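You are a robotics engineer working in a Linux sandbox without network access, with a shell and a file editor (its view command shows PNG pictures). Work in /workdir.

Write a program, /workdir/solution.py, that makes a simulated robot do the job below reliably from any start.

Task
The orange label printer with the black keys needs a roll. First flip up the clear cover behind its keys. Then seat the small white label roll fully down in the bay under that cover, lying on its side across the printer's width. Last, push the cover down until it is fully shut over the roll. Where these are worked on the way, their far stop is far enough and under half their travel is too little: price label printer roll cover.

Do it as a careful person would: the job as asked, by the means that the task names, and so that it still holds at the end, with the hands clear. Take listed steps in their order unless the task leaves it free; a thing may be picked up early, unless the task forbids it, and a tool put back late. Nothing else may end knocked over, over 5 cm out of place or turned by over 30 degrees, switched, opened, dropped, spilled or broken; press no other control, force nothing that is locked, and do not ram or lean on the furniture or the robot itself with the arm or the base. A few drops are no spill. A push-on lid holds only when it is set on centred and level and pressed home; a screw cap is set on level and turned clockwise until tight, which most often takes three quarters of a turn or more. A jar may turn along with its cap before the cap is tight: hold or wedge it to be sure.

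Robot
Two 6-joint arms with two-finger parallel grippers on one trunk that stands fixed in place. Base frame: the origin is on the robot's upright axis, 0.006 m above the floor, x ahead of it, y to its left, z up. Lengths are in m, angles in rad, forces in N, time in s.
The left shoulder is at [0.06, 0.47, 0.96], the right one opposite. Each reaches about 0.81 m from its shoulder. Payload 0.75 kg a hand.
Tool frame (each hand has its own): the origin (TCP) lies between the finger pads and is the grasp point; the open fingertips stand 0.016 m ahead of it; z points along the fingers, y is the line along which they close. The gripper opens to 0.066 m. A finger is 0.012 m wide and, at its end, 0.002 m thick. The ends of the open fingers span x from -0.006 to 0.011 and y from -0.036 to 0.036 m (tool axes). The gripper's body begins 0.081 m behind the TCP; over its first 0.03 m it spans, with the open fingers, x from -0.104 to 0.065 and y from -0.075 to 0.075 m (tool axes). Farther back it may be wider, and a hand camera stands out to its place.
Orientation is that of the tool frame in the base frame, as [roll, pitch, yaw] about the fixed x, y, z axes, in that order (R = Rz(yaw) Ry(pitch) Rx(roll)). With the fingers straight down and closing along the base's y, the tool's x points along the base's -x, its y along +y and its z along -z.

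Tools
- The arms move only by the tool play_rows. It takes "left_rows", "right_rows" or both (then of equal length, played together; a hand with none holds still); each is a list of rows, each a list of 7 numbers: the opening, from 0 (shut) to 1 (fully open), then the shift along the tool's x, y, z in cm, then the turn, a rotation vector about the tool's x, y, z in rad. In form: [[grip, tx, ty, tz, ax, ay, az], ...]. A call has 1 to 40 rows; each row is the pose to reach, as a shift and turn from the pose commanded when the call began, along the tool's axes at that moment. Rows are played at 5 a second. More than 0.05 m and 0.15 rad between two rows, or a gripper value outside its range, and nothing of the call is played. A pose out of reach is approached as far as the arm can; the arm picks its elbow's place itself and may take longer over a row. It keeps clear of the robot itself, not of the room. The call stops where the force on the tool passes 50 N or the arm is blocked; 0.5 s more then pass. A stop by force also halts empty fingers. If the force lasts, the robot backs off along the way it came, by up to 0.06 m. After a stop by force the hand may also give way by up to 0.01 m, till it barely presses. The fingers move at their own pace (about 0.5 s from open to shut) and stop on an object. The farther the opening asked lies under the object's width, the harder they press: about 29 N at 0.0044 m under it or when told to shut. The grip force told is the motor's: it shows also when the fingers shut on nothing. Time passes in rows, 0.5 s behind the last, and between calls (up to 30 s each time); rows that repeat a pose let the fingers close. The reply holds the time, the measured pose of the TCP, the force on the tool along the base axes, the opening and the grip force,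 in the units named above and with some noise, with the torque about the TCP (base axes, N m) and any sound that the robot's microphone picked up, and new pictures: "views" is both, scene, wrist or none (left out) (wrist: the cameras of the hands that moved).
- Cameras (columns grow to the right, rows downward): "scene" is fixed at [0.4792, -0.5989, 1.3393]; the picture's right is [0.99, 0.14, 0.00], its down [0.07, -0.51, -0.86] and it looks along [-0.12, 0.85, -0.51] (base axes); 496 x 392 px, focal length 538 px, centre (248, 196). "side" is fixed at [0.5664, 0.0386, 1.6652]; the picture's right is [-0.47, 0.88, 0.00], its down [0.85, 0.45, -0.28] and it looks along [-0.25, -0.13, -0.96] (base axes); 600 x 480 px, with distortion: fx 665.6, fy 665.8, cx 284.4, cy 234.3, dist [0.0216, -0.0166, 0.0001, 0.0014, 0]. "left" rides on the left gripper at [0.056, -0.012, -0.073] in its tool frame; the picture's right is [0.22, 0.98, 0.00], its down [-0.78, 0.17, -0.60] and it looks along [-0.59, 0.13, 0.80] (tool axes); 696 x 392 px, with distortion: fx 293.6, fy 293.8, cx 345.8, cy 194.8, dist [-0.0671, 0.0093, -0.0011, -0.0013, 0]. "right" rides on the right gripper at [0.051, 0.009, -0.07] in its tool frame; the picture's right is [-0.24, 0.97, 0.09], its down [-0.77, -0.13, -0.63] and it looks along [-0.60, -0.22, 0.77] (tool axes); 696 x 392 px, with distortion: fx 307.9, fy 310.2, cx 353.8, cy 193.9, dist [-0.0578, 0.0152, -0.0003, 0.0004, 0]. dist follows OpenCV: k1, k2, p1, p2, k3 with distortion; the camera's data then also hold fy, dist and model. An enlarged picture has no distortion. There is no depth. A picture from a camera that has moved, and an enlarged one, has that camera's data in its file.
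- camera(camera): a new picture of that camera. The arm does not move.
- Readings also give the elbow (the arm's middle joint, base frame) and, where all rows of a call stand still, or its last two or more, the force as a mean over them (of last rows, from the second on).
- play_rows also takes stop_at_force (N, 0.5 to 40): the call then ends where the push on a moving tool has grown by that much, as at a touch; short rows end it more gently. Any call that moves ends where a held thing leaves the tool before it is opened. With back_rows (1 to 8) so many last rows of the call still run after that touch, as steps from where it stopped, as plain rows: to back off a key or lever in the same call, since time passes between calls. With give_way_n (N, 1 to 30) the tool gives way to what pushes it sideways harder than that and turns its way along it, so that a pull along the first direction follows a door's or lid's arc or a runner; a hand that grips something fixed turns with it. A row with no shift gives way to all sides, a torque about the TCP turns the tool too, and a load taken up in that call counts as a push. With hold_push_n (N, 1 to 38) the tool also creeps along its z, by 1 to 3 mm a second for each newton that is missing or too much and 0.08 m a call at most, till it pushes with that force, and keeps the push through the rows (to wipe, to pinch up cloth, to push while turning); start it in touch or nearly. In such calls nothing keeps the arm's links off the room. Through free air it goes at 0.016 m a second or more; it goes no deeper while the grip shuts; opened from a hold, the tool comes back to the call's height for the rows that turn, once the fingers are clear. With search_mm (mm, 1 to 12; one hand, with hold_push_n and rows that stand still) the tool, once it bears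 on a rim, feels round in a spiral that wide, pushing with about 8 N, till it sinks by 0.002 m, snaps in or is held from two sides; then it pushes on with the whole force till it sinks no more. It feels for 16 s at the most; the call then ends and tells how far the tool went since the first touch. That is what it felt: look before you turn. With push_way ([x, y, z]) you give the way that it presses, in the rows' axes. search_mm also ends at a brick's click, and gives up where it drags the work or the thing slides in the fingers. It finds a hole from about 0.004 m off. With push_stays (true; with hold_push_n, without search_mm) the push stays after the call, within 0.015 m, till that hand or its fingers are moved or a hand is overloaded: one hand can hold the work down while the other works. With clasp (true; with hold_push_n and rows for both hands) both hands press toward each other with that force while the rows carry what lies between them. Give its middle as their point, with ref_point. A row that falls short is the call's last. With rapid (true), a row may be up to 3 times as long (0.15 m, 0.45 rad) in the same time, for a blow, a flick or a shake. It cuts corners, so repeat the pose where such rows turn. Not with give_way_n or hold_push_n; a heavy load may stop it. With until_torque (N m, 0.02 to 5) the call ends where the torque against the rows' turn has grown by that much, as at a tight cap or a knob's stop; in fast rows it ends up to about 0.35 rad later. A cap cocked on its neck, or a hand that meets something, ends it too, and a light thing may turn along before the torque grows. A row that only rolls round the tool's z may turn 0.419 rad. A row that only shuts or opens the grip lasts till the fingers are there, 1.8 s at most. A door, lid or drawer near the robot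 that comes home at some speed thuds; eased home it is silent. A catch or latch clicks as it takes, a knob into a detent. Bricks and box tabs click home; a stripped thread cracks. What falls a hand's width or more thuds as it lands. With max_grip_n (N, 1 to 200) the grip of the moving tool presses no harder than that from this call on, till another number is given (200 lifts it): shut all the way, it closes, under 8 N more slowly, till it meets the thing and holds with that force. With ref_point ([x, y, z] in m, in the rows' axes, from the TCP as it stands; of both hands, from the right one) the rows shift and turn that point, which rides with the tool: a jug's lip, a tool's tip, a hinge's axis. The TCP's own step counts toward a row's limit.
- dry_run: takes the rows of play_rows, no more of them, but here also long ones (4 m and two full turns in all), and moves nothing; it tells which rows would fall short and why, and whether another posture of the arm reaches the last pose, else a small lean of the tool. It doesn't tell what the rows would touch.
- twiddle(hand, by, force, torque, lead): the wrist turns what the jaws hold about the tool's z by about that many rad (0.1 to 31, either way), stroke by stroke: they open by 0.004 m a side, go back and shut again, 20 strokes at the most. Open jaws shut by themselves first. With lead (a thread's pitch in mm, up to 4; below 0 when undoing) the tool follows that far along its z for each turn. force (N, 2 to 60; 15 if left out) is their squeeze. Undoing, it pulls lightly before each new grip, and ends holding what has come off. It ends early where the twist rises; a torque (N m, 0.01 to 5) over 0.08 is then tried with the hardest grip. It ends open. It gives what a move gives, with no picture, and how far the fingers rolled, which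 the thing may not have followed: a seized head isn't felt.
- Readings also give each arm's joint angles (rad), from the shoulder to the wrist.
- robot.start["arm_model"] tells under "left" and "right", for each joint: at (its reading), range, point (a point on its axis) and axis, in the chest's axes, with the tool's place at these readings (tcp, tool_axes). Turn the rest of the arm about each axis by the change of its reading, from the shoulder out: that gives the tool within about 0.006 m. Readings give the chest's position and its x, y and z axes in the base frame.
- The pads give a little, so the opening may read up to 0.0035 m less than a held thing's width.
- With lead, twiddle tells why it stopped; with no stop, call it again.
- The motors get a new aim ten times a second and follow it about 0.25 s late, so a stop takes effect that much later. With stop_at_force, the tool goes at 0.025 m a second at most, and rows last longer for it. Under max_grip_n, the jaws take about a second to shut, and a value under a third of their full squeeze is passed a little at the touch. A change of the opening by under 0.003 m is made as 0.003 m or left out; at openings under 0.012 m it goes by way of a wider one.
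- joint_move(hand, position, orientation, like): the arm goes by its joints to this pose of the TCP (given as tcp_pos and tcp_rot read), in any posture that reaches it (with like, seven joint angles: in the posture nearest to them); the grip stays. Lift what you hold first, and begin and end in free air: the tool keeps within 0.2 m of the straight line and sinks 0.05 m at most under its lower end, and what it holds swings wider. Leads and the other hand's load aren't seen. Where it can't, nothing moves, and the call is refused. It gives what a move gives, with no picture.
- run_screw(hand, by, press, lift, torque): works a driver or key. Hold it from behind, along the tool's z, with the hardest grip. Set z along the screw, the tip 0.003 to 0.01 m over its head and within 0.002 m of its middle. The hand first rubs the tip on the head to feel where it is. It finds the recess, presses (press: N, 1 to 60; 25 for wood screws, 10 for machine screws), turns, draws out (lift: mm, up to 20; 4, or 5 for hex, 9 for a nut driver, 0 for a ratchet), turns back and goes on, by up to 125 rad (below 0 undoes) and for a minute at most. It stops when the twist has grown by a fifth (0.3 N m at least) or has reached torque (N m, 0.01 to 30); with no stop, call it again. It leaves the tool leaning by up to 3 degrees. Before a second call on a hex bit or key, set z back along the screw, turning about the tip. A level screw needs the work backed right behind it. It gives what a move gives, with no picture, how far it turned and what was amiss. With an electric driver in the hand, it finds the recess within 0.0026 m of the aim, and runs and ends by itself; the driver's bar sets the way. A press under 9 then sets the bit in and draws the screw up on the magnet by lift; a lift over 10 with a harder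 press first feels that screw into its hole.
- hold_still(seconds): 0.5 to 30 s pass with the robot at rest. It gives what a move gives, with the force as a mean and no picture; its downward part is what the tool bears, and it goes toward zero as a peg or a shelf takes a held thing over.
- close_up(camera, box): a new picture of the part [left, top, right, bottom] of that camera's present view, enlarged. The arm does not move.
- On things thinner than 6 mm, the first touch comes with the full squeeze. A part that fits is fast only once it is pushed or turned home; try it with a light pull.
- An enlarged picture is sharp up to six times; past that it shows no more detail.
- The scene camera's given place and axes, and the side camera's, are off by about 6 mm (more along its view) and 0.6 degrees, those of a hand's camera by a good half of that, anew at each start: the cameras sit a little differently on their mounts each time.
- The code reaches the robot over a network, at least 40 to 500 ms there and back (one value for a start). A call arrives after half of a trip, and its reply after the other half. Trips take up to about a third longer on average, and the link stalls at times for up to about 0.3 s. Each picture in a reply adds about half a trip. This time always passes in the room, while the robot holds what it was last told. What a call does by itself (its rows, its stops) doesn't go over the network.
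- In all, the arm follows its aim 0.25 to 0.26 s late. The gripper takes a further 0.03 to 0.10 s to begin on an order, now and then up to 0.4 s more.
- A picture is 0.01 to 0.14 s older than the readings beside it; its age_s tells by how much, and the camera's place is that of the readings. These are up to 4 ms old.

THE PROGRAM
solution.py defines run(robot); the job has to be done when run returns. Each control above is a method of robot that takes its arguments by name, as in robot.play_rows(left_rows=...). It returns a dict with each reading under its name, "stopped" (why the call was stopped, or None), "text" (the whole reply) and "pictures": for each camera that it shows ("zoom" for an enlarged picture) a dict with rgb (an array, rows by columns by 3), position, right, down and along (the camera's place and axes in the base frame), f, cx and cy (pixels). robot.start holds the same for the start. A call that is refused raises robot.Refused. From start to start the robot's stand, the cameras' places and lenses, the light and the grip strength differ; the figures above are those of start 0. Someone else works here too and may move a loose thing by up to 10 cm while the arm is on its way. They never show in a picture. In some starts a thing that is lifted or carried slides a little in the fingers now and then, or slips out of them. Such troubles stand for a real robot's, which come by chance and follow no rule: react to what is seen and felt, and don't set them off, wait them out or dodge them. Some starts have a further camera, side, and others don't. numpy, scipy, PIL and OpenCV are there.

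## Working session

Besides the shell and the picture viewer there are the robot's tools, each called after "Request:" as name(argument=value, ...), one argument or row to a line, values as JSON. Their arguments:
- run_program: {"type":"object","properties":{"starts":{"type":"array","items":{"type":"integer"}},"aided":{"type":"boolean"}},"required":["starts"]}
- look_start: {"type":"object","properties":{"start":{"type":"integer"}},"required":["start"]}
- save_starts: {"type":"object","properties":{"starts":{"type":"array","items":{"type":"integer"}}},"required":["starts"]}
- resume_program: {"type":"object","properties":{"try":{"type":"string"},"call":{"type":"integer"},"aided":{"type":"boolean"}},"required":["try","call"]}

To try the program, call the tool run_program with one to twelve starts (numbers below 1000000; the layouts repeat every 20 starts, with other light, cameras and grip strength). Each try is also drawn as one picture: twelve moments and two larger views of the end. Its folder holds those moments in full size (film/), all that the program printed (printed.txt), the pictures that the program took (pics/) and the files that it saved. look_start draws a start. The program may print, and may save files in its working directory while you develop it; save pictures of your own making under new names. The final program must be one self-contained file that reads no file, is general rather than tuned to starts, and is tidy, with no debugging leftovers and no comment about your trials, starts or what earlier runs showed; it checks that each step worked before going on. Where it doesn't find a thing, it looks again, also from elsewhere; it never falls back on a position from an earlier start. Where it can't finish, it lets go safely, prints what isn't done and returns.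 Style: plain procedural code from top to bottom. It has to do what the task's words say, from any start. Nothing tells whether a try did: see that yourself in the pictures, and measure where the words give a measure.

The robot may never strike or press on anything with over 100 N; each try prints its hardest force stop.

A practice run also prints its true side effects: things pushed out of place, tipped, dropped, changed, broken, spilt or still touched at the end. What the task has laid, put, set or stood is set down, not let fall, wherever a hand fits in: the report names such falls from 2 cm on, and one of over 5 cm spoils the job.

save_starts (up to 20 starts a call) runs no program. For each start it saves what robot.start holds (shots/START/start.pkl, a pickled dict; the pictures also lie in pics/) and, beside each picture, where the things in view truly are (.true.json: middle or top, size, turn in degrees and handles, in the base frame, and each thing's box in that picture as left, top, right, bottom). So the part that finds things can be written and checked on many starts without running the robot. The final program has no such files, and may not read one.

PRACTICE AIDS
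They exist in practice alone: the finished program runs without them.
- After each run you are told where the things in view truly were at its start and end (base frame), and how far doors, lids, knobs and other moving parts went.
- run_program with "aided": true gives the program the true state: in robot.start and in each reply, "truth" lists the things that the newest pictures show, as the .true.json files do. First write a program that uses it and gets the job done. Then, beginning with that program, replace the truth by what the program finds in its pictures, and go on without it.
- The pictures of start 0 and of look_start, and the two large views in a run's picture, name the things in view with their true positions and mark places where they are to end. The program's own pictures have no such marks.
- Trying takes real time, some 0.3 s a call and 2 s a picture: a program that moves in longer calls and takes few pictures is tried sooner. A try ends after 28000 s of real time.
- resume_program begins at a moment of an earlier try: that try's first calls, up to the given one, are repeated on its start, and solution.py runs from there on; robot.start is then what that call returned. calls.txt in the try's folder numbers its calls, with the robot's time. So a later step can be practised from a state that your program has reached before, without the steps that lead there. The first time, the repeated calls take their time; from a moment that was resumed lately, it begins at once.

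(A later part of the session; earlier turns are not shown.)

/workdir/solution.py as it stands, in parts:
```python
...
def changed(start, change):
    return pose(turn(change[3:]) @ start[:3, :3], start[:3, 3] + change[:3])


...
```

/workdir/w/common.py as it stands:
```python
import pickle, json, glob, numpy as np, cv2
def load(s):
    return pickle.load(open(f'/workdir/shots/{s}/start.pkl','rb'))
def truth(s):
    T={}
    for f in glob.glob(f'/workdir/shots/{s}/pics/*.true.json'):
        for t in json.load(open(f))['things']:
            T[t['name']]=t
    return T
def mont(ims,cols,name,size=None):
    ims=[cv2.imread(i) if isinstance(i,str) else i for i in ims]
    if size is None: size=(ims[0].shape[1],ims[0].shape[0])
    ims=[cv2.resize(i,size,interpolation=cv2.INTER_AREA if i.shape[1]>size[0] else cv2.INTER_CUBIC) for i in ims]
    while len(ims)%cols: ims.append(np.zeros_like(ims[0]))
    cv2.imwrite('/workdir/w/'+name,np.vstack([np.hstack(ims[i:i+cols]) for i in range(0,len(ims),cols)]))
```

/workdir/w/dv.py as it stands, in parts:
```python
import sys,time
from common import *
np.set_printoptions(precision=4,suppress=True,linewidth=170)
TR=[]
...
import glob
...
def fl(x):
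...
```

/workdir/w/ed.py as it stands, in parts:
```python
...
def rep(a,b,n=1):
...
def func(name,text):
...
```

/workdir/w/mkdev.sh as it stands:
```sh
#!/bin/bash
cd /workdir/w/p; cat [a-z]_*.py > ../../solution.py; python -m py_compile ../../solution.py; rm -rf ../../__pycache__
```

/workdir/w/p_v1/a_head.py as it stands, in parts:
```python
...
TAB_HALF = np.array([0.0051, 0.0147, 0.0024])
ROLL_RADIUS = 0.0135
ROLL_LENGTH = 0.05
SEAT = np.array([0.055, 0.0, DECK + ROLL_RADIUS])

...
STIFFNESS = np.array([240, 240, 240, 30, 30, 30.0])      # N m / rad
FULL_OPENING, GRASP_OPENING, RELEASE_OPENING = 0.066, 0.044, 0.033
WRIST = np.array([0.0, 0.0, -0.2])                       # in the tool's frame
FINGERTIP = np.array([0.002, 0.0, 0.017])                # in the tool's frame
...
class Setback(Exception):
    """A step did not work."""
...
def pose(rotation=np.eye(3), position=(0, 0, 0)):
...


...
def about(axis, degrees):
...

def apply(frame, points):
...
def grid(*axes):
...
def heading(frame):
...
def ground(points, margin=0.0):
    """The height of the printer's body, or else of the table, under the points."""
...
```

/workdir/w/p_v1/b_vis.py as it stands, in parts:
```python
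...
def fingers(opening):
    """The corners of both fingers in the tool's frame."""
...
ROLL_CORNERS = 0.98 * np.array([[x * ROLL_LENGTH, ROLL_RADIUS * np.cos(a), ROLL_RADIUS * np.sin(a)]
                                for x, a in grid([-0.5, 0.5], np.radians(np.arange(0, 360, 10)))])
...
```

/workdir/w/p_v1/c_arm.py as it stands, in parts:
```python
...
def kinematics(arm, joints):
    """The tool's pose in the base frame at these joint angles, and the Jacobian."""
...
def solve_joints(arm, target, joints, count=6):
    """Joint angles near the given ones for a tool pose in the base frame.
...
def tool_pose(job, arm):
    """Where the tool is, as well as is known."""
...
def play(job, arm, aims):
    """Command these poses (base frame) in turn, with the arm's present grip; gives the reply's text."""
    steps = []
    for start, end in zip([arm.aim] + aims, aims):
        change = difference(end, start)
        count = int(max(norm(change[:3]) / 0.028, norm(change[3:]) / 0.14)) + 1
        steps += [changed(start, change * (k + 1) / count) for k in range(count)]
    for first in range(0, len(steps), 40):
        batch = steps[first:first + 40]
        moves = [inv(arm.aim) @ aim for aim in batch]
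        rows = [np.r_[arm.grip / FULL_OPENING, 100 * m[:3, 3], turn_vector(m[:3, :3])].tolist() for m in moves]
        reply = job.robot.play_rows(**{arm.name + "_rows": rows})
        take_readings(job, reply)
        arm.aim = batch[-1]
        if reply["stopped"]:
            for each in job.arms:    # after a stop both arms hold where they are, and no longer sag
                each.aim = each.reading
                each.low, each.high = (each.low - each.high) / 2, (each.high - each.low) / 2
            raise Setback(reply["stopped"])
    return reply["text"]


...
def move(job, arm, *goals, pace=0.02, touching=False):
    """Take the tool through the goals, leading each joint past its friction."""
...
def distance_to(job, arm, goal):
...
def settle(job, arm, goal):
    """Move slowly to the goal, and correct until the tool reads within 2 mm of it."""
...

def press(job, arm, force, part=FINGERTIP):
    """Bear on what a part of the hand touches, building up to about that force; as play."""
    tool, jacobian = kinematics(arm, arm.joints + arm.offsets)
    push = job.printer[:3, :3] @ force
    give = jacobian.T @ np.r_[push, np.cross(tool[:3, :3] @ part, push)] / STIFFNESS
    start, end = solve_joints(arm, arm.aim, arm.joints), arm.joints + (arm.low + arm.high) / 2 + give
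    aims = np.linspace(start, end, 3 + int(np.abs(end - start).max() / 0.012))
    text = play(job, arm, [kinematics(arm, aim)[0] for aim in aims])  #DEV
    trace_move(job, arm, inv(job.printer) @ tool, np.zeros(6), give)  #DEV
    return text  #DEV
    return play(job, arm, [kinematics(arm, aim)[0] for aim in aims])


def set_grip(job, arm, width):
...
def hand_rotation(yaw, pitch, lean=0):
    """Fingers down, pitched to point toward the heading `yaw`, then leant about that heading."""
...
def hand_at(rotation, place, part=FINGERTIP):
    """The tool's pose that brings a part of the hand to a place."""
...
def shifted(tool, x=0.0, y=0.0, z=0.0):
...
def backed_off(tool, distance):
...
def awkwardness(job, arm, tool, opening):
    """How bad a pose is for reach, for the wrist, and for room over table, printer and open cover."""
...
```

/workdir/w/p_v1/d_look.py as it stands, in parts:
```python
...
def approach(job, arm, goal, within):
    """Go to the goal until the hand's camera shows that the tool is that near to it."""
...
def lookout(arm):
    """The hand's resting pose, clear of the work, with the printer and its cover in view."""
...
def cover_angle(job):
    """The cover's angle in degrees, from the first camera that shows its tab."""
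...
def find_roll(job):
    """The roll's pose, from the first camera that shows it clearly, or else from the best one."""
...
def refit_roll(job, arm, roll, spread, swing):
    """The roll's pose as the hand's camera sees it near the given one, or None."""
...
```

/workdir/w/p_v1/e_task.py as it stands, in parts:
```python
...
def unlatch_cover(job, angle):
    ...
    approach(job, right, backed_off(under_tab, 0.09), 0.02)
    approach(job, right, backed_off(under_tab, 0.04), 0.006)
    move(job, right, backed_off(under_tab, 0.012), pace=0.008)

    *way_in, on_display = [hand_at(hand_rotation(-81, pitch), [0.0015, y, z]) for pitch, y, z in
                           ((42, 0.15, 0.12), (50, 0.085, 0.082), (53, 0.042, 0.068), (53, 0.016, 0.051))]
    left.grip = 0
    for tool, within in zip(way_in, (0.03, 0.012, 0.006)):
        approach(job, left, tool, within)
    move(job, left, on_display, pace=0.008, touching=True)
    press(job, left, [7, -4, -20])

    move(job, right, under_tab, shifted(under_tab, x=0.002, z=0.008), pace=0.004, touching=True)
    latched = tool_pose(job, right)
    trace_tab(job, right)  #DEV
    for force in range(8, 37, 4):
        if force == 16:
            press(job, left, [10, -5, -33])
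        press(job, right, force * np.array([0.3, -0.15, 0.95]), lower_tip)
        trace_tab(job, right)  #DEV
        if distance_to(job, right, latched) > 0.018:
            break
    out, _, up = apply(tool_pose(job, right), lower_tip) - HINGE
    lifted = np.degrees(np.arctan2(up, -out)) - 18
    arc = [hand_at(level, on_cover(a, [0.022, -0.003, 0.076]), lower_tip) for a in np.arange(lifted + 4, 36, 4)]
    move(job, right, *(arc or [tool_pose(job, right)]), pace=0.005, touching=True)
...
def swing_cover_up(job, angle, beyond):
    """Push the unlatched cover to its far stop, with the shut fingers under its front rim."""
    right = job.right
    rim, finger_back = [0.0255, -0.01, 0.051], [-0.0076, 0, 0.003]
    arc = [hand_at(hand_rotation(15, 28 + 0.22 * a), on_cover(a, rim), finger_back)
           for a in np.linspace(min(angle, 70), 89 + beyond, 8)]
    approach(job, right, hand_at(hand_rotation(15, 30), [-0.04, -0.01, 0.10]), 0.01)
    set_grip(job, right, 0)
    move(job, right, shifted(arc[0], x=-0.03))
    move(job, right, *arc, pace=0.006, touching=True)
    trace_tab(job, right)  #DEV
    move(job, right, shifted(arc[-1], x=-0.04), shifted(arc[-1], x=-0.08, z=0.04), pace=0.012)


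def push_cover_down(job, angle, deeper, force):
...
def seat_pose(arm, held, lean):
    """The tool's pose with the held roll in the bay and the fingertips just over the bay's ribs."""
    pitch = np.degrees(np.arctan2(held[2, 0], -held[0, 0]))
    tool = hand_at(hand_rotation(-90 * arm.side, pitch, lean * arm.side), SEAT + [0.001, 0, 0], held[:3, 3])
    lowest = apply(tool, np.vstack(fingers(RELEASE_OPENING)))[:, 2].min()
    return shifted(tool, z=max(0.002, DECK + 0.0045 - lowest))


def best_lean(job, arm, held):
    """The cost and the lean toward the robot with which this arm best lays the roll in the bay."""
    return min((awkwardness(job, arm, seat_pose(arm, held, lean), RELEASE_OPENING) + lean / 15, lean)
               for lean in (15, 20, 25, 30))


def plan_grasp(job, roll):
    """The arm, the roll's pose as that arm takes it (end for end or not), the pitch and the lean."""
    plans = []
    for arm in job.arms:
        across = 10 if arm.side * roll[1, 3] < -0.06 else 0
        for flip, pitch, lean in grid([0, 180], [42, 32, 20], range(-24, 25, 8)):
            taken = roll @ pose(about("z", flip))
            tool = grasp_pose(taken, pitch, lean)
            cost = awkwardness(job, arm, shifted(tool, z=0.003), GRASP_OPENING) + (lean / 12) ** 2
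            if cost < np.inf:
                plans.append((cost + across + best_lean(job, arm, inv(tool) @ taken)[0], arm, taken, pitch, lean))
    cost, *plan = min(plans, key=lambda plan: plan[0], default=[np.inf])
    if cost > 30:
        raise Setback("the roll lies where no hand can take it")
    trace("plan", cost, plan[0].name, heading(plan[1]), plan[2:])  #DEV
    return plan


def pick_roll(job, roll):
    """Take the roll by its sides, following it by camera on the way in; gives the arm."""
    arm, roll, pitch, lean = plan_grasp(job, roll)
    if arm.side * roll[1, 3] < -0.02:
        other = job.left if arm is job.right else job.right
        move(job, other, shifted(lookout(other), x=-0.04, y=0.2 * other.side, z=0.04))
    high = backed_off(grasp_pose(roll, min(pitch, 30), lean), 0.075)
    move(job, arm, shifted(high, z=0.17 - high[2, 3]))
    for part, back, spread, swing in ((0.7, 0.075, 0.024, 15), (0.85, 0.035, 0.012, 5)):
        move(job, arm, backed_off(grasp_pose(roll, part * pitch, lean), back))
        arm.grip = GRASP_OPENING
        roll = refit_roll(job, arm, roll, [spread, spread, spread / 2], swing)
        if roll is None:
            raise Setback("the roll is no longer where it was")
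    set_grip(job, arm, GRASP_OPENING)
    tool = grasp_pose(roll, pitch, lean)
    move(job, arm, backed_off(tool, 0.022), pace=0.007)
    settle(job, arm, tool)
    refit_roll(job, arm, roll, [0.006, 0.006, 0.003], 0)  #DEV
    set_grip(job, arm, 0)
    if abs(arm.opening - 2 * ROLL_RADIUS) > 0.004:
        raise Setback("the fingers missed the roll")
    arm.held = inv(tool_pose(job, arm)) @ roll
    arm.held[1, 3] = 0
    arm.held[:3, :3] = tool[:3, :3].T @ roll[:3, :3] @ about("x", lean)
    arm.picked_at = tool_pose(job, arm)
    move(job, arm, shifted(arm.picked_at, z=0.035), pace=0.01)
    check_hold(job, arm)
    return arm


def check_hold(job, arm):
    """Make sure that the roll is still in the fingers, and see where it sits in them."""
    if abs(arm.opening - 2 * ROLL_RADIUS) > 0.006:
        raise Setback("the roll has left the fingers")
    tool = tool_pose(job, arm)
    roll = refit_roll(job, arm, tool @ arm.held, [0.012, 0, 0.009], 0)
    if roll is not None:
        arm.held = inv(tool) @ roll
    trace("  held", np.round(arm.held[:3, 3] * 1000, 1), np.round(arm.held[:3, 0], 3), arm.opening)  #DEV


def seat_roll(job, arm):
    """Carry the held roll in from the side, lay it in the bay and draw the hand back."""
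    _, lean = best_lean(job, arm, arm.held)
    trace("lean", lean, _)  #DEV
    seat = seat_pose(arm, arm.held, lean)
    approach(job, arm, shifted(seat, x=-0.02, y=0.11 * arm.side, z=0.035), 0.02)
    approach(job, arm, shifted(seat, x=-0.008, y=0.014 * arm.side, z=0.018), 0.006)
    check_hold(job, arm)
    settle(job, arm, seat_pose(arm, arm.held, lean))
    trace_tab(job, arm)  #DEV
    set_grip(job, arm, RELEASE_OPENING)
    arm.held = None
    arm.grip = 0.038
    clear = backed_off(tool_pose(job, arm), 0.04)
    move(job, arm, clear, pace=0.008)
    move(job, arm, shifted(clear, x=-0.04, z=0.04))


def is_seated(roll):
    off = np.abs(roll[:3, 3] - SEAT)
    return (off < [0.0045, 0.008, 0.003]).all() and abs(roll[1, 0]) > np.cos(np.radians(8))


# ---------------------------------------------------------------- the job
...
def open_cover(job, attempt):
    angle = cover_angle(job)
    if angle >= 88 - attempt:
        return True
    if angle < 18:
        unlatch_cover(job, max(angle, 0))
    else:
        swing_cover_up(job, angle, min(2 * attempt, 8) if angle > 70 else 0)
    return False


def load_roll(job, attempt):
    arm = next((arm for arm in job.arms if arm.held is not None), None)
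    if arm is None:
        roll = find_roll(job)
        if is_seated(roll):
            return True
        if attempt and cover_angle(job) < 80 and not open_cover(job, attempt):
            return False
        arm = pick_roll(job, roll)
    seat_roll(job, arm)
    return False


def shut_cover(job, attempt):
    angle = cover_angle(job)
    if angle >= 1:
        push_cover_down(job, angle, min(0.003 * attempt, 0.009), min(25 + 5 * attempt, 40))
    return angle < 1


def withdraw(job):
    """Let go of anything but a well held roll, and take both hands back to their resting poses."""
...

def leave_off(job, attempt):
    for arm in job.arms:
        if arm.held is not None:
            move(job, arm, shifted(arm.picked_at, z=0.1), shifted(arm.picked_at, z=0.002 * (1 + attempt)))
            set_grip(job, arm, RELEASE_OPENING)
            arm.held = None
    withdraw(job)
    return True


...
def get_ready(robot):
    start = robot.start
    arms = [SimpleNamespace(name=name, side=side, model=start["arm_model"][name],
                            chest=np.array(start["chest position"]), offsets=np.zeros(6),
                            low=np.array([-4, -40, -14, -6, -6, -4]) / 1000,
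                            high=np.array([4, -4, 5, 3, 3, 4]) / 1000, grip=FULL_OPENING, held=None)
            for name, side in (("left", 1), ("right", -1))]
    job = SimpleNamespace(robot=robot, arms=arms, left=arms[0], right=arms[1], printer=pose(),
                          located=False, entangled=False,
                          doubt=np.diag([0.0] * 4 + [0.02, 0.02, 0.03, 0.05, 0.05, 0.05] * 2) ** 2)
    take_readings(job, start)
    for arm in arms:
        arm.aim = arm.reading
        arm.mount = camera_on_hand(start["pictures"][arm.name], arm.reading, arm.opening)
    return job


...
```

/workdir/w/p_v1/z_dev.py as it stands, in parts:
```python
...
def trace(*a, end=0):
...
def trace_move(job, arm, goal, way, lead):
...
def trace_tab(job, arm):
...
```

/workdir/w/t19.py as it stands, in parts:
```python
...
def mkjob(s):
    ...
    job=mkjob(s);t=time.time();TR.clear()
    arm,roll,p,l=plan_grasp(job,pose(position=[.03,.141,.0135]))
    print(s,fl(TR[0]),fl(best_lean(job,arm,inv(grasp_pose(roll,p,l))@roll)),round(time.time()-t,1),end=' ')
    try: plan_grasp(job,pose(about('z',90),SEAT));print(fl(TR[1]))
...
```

```bash
cd /workdir/w && cat > e40.py <<'E'
from ed import *
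# clicks are noted by play
rep('''    """Command these poses (base frame) in turn, with the arm's present grip; gives the reply's text."""''','''    """Command these poses (base frame) in turn, with the arm's present grip."""''')
rep('''        arm.aim = batch[-1]
''','''        arm.aim = batch[-1]
        job.clicked = job.clicked or "click" in reply["text"]
''')
rep('''            raise Setback(reply["stopped"])
    return reply["text"]
''','''            raise Setback(reply["stopped"])
''')
func('press','''
def press(job, arm, force, part=FINGERTIP):
    """Bear on what a part of the hand touches, building up to about that force."""
    tool, jacobian = kinematics(arm, arm.joints + arm.offsets)
    push = job.printer[:3, :3] @ force
    give = jacobian.T @ np.r_[push, np.cross(tool[:3, :3] @ part, push)] / STIFFNESS
    start, end = solve_joints(arm, arm.aim, arm.joints), arm.joints + (arm.low + arm.high) / 2 + give
    aims = np.linspace(start, end, 3 + int(np.abs(end - start).max() / 0.012))
    play(job, arm, [kinematics(arm, aim)[0] for aim in aims])
    trace_move(job, arm, inv(job.printer) @ tool, np.zeros(6), give)  #DEV
''')
rep('located=False, entangled=False,','located=False, entangled=False, clicked=False,')
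rep('''        approach(job, left, tool, within)
''','''        approach(job, left, tool, within)
        if distance_to(job, right, under_tab) > 0.022:
            raise Setback("the printer has moved")
''')
rep('[7, -4, -20]','[5.5, -2.5, -20]')
rep('[10, -5, -33]','[9, -4, -33]')
rep('89 + beyond, 8)','91 + beyond, 8)')
rep('if angle >= 88 - attempt:','if angle >= 90 - attempt:')
rep('''    move(job, right, *arc, pace=0.006, touching=True)
    for push in range(10, force + 1, 5):
        if "click" in press(job, right, push * np.array([0.15, 0.15, -1])):
            break
''','''    job.clicked = False
    move(job, right, *arc, pace=0.006, touching=True)
    for push in range(10, force + 1, 5):
        slid_off = (apply(tool_pose(job, right), FINGERTIP) < [0.012, -0.02, 0.078]).any()
        if slid_off or (job.clicked and push > 10):
            break
        press(job, right, push * np.array([0.27, 0.24, -1]))
''')
rep('FULL_OPENING, GRASP_OPENING, RELEASE_OPENING = 0.066, 0.044, 0.033','''FULL_OPENING = 0.066
GRASP_SLACK, RELEASE_SLACK = 0.016, 0.006                # how much wider than the roll the fingers open''')
rep('''ROLL_RADIUS = 0.0135
ROLL_LENGTH = 0.05
''','''ROLL_RADIUS, ROLL_WIDTH, ROLL_LENGTH = 0.0135, 0.027, 0.05
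''')
func('grasp_pose','''
def grasp_pose(roll, yaw, pitch, lean):
    """The tool's pose on a lying roll, as deep as the lower fingertip has room for."""
    room = 0.012 if roll[2, 3] < ROLL_WIDTH else 0.009
    (sin_pitch, sin_lean), (cos_pitch, cos_lean) = (f(np.radians([pitch, lean])) for f in (np.sin, np.cos))
    depth = np.clip((room - 0.023 * abs(sin_lean)) / cos_lean, 0.004, 0.0095)
    along = 0.0177 - (depth - 0.0054 * sin_pitch) / cos_pitch
    return hand_at(hand_rotation(heading(roll) + yaw, pitch, lean), roll[:3, 3], [0.001, 0, along])
''')
rep('np.degrees(np.arctan2(held[2, 0], -held[0, 0]))','np.degrees(np.arctan(-held[2, 0] / held[0, 0]))')
rep('np.vstack(fingers(RELEASE_OPENING))','np.vstack(fingers(ROLL_WIDTH + RELEASE_SLACK))')
func('best_lean','''
def best_lean(job, arm, held):
    """The cost and the lean toward the robot with which this arm best lays the roll in the bay."""
    return min((awkwardness(job, arm, seat_pose(arm, held, lean), ROLL_WIDTH + RELEASE_SLACK) + lean / 15, lean)
               for lean in (15, 20, 25, 30))
''')
func('plan_grasp','''
def plan_grasp(job, roll):
    """The best grasp, by the roll's sides or else its ends: arm, width, yaw, pitch and lean."""
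    plans = []
    for arm in job.arms:
        crossing = 10 if arm.side * roll[1, 3] < -0.06 else 0
        for width, yaws, leans in ((ROLL_WIDTH, [0, 180], range(-24, 25, 8)), (ROLL_LENGTH, [-90, 90], [0])):
            for yaw, pitch, lean in grid(yaws, [42, 32, 20], leans):
                tool = grasp_pose(roll, yaw, pitch, lean)
                cost = awkwardness(job, arm, shifted(tool, z=0.003), width + GRASP_SLACK) + (lean / 12) ** 2
                if cost < np.inf:
                    cost += best_lean(job, arm, inv(tool) @ roll)[0] if width == ROLL_WIDTH else 15
                    plans.append((cost + crossing, arm, width, yaw, pitch, lean))
    cost, *plan = min(plans, key=lambda plan: plan[0], default=[np.inf])
    if cost > 35:
        raise Setback("the roll lies where no hand can take it")
    trace("plan", cost, plan[0].name, plan[1:])  #DEV
    return plan
''')
func('pick_roll','''
def pick_roll(job, roll):
    """Take the roll and lift it, following it by camera on the way in; gives the arm."""
    arm, width, yaw, pitch, lean = plan_grasp(job, roll)
    if arm.side * roll[1, 3] < -0.02:
        other = job.left if arm is job.right else job.right
        move(job, other, shifted(lookout(other), x=-0.04, y=0.2 * other.side, z=0.04))
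    high = backed_off(grasp_pose(roll, yaw, min(pitch, 30), lean), 0.075)
    move(job, arm, shifted(high, z=0.17 - high[2, 3]))
    for part, back, spread, swing in ((0.7, 0.075, 0.024, 15), (0.85, 0.035, 0.012, 5)):
        move(job, arm, backed_off(grasp_pose(roll, yaw, part * pitch, lean), back))
        arm.grip = width + GRASP_SLACK
        roll = refit_roll(job, arm, roll, [spread, spread, spread / 2], swing)
        if roll is None:
            raise Setback("the roll is no longer where it was")
    tool = grasp_pose(roll, yaw, pitch, lean)
    move(job, arm, backed_off(tool, 0.022), pace=0.007)
    settle(job, arm, tool)
    refit_roll(job, arm, roll, [0.006, 0.006, 0.003], 0)  #DEV
    set_grip(job, arm, 0)
    if abs(arm.opening - width) > 0.004:
        raise Setback("the fingers missed the roll")
    arm.picked_at, arm.held_width = tool_pose(job, arm), width
    arm.held = inv(arm.picked_at) @ roll
    arm.held[1, 3] = 0
    arm.held[:3, :3] = tool[:3, :3].T @ roll[:3, :3] @ about("x", lean * np.cos(np.radians(yaw)))
    move(job, arm, shifted(arm.picked_at, z=0.035), pace=0.01)
    check_hold(job, arm)
    return arm


def holds_roll(arm):
    return arm.held is not None and abs(arm.opening - arm.held_width) < 0.006
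''')
rep('''    if abs(arm.opening - 2 * ROLL_RADIUS) > 0.006:
        raise Setback("the roll has left''','''    if not holds_roll(arm):
        raise Setback("the roll has left''')
func('seat_roll','''
def set_down(job, arm, tool):
    """Bring the held roll to rest, let go, and lift the fingers off it."""
    settle(job, arm, tool)
    trace_tab(job, arm)  #DEV
    arm.held = None
    set_grip(job, arm, arm.held_width + RELEASE_SLACK)
    arm.grip += RELEASE_SLACK
    clear = shifted(backed_off(tool_pose(job, arm), 0.006), z=0.016)
    move(job, arm, clear, pace=0.004)
    move(job, arm, backed_off(clear, 0.05))


def seat_roll(job, arm):
    """Carry the held roll in from the side and lay it in the bay."""
    _, lean = best_lean(job, arm, arm.held)
    trace("lean", lean, _)  #DEV
    seat = seat_pose(arm, arm.held, lean)
    approach(job, arm, shifted(seat, x=-0.02, y=0.11 * arm.side, z=0.035), 0.02)
    approach(job, arm, shifted(seat, x=-0.008, y=0.014 * arm.side, z=0.018), 0.006)
    check_hold(job, arm)
    set_down(job, arm, seat_pose(arm, arm.held, lean))
''')
func('is_seated','''
def is_seated(roll):
    off = np.abs(roll[:3, 3] - SEAT)
    return (off < [0.0045, 0.0065, 0.003]).all() and abs(roll[1, 0]) > np.cos(np.radians(8))
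''')
func('load_roll','''
def load_roll(job, attempt):
    arm = next((arm for arm in job.arms if holds_roll(arm)), None)
    if arm is None:
        roll = find_roll(job)
        if is_seated(roll):
            return True
        if attempt and cover_angle(job) < 80 and not open_cover(job, attempt):
            return False
        arm = pick_roll(job, roll)
    if arm.held_width == ROLL_WIDTH:
        seat_roll(job, arm)
    else:    # held by its ends, it is first laid where its sides are free
        x, y, z = apply(arm.picked_at, arm.held[:3, 3])
        aside = shifted(arm.picked_at, y=0.13 * np.sign(y) - y, z=-ground(np.array([x, y])))
        move(job, arm, shifted(aside, z=z + 0.02))
        set_down(job, arm, shifted(aside, z=0.002))
    return False
''')
rep('''        if abs(arm.opening - 2 * ROLL_RADIUS) > 0.006:
            arm.held = None
        if arm.held is None and arm.grip == 0 and arm.opening > 0.002:
            set_grip(job, arm, min(arm.opening + 0.01, FULL_OPENING))
''','''        if not holds_roll(arm):
            arm.held = None
            if arm.grip == 0 and arm.opening > 0.002:
                set_grip(job, arm, min(arm.opening + 0.01, FULL_OPENING))
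''')
func('leave_off','''
def leave_off(job, attempt):
    for arm in job.arms:
        if holds_roll(arm):
            move(job, arm, shifted(arm.picked_at, z=0.1))
            set_down(job, arm, shifted(arm.picked_at, z=0.002 * (1 + attempt)))
    withdraw(job)
    return True
''')
rep("rows = [np.r_[arm.grip / FULL_OPENING, 100","rows = [np.r_[min(arm.grip / FULL_OPENING, 1), 100")
E
python e40.py && grep -n "OPENING" p/*.py | cut -c1-140 && ./mkdev.sh && cat > t31.py <<'E'
from t19 import *
rng=np.random.default_rng(0)
for rot in (20,90):
    bad=[];n=0;costs=[];t=time.time();ends=[]
    for s in range(20):
        job=mkjob(s)
        for k in range(8):
            a=rng.uniform(3.5,6);r=rng.uniform(.04,.1);yaw=rng.uniform(-rot,rot)
            roll=pose(about('z',yaw),[.035+r*np.cos(a),.141+r*np.sin(a),.0135])
            if ground(apply(roll,ROLL_CORNERS),.001).max()>0: continue
            n+=1;TR.clear()
            try:
                pl=plan_grasp(job,roll);costs.append(TR[0][1])
                if pl[1]>.03: ends.append((s,np.round(roll[:2,3]*1000).tolist(),round(yaw),round(TR[0][1]),fl(pl[2:])))
            except Setback: bad.append((s,np.round(roll[:2,3]*1000).tolist(),round(yaw)))
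    print(rot,n,len(bad),np.percentile(costs,[50,80,90,97]),round((time.time()-t)/n,2),bad,'\n',ends)
for s in range(20):
    job=mkjob(s);TR.clear()
    try: plan_grasp(job,pose(about('z',90),SEAT+[0,.01,0]));print(s,fl(TR[0]),end='; ')
    except Setback: print(s,'no')
E
python t31.py
```

```text
p/a_head.py:28:FULL_OPENING = 0.066
p/c_arm.py:67:        rows = [np.r_[min(arm.grip / FULL_OPENING, 1), 100 * m[:3, 3], turn_vector(m[:3, :3])].tolist() for m in moves]
p/d_look.py:101:        arm.grip = FULL_OPENING
p/e_task.py:7:    lower_tip = FINGERTIP - [0, FULL_OPENING / 2, 0]
p/e_task.py:253:                set_grip(job, arm, min(arm.opening + 0.01, FULL_OPENING))
p/e_task.py:293:                            high=np.array([4, -4, 5, 3, 3, 4]) / 1000, grip=FULL_OPENING, held=None)
20 109 2 [ 3.5556  8.3362 15.     15.    ] 0.11 [(9, [96.0, 69.0], -15), (11, [90.0, 68.0], -14)] 
 [(0, [-29.0, 75.0], 2, 15, '(-90 42 0)'), (0, [6.0, 83.0], -19, 15, '(-90 42 0)'), (1, [75.0, 82.0], -8, 15, '(-90 42 0)'), (1, [51.0, 83.0], -4, 15, '(-90 42 0)'), (2, [49.0, 85.0], 7, 15, '(-90 42 0)'), (3, [115.0, 83.0], 18, 15, '(-90 42 0)'), (4, [103.0, 74.0], -9, 15, '(-90 42 0)'), (8, [-19.0, 82.0], -12, 15, '(-90 42 0)'), (11, [15.0, 79.0], 2, 15, '(-90 42 0)'), (13, [63.0, 86.0], -7, 15, '(-90 42 0)'), (16, [106.0, 87.0], -4, 16, '(-90 42 0)'), (16, [101.0, 87.0], 8, 15, '(-90 42 0)'), (17, [57.0, 80.0], 5, 15, '(-90 42 0)'), (19, [-16.0, 82.0], 12, 15, '(-90 42 0)'), (19, [23.0, 85.0], -9, 15, '(-90 42 0)')]
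90 95 1 [ 2.3315  5.1348  8.4484 15.    ] 0.15 [(2, [95.0, 74.0], -43)] 
 [(7, [9.0, 84.0], -1, 15, '(-90 42 0)'), (14, [91.0, 110.0], 58, 16, '(-90 42 0)'), (18, [48.0, 81.0], -8, 15, '(-90 42 0)')]
0 (plan 5.185 right (0.027 0 20 -24)); 1 (plan 3.166 left (0.027 180 32 16)); 2 (plan 3.117 left (0.027 180 32 16)); 3 (plan 3.593 left (0.027 180 32 16)); 4 (plan 3.111 left (0.027 180 32 16)); 5 (plan 3.845 left (0.027 180 32 16)); 6 (plan 5 right (0.027 0 20 -24)); 7 (plan 5.333 right (0.027 0 32 -24)); 8 (plan 5.093 right (0.027 0 20 -24)); 9 (plan 5 right (0.027 0 20 -24)); 10 (plan 4.283 left (0.027 180 32 16)); 11 (plan 3.111 left (0.027 180 32 16)); 12 (plan 5 right (0.027 0 20 -24)); 13 (plan 3.193 left (0.027 180 32 16)); 14 (plan 5 right (0.027 0 20 -24)); 15 (plan 3.111 left (0.027 180 32 16)); 16 (plan 3.111 left (0.027 180 32 16)); 17 (plan 3.111 left (0.027 180 32 16)); 18 (plan 3.399 left (0.027 180 32 16)); 19 (plan 3.111 left (0.027 180 32 16)); 
```

```bash
cd /workdir/w && cat > scn.py <<'E'


# ---- DEV scenarios (keyed by the layout's printer place)
def _scenario(robot):
    T = {x['name']: x for x in (lambda t: t['things'] if isinstance(t, dict) else t)(robot.start['truth'])}
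    c = np.array(T['price label printer']['centre'][:2])
    best = min(_SCN, key=lambda k: norm(np.array(_PLACES[k]) - c))
    return _SCN[best]
_load_roll, _find_roll, _play, _open_cover, _shut_cover, _run2 = load_roll, find_roll, play, open_cover, shut_cover, run
_T = SimpleNamespace(scn=None, done=False, stale=None, carry=0)
def load_roll(job, attempt):
    s = _T.scn
    if s[0] == 'put' and not _T.done:
        _T.done = True
        roll = _find_roll(job); arm = pick_roll(job, roll)
        goal = pose(about('z', s[3]), [s[1], s[2], ROLL_RADIUS + ground(np.array(s[1:3]))])
        if s[1:] == (0.055, s[2], -90):
            global SEAT
            keep = SEAT; SEAT = SEAT + [0, s[2], 0]; seat_roll(job, arm); SEAT = keep
        else:
            pitch = np.degrees(np.arctan(-arm.held[2, 0] / arm.held[0, 0]))
            tool = hand_at(hand_rotation(s[3], pitch, s[4] if len(s) > 4 else 0), goal[:3, 3] + [0, 0, s[5] if len(s) > 5 else 0.003], arm.held[:3, 3])
            move(job, arm, shifted(tool_pose(job, arm), z=0.06), shifted(tool, z=0.11 - tool[2, 3])); move(job, arm, shifted(tool, z=0.02)); set_down(job, arm, tool)
        move(job, arm, lookout(arm))
        _T.stale = roll; trace('SCENARIO set up')
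    return _load_roll(job, attempt)
def find_roll(job):
    r = _find_roll(job)
    if _T.stale is not None: r, _T.stale = _T.stale, None
    return r
def play(job, arm, aims):
    s = _T.scn
    if s[0] == 'slip' and not _T.done and arm.held is not None:
        _T.carry += 1
        if _T.carry == s[1]:
            _T.done = True; k = max(1, int(len(aims) * s[2]))
            _play(job, arm, aims[:k]); arm.grip = 0.034; _play(job, arm, [aims[k - 1]] * 3); arm.grip = 0; _play(job, arm, [aims[k - 1]] * 3)
            raise Setback('SCENARIO slip')
    if s[0] == 'printer' and not _T.done and any(f.name == s[1] for f in traceback.extract_stack()):
        _T.done = True; trace('SCENARIO printer')
        _play(job, arm, aims); job.printer = changed(job.printer, np.r_[s[2], s[3], 0, 0, 0, np.radians(s[4])]); return
    _play(job, arm, aims)
def run(robot):
    _T.scn = _scenario(robot); print('scenario', _T.scn)
    _run2(robot)
E
cat > mkscn.py <<'E'
import sys,subprocess
from dv import *
S=eval(sys.argv[1])
subprocess.run(['/workdir/w/mkdev.sh'])
P={k:truth(k)['price label printer']['centre'][:2] for k in S}
print(P)
open('/workdir/solution.py','a').write(open('/workdir/w/scn.py').read()+f'\n_SCN={S!r}\n_PLACES={P!r}\n')
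E
python mkscn.py "{0:('put',0.055,0.013,-90),1:('slip',2,0.95),3:('put',0.04,0.084,0,-24,0.008),9:('slip',3,0.5),13:('put',0.055,-0.012,-90)}"
```

```text
{0: [0.464, -0.06], 1: [0.424, -0.042], 3: [0.467, -0.013], 9: [0.425, -0.099], 13: [0.381, -0.075]}
```

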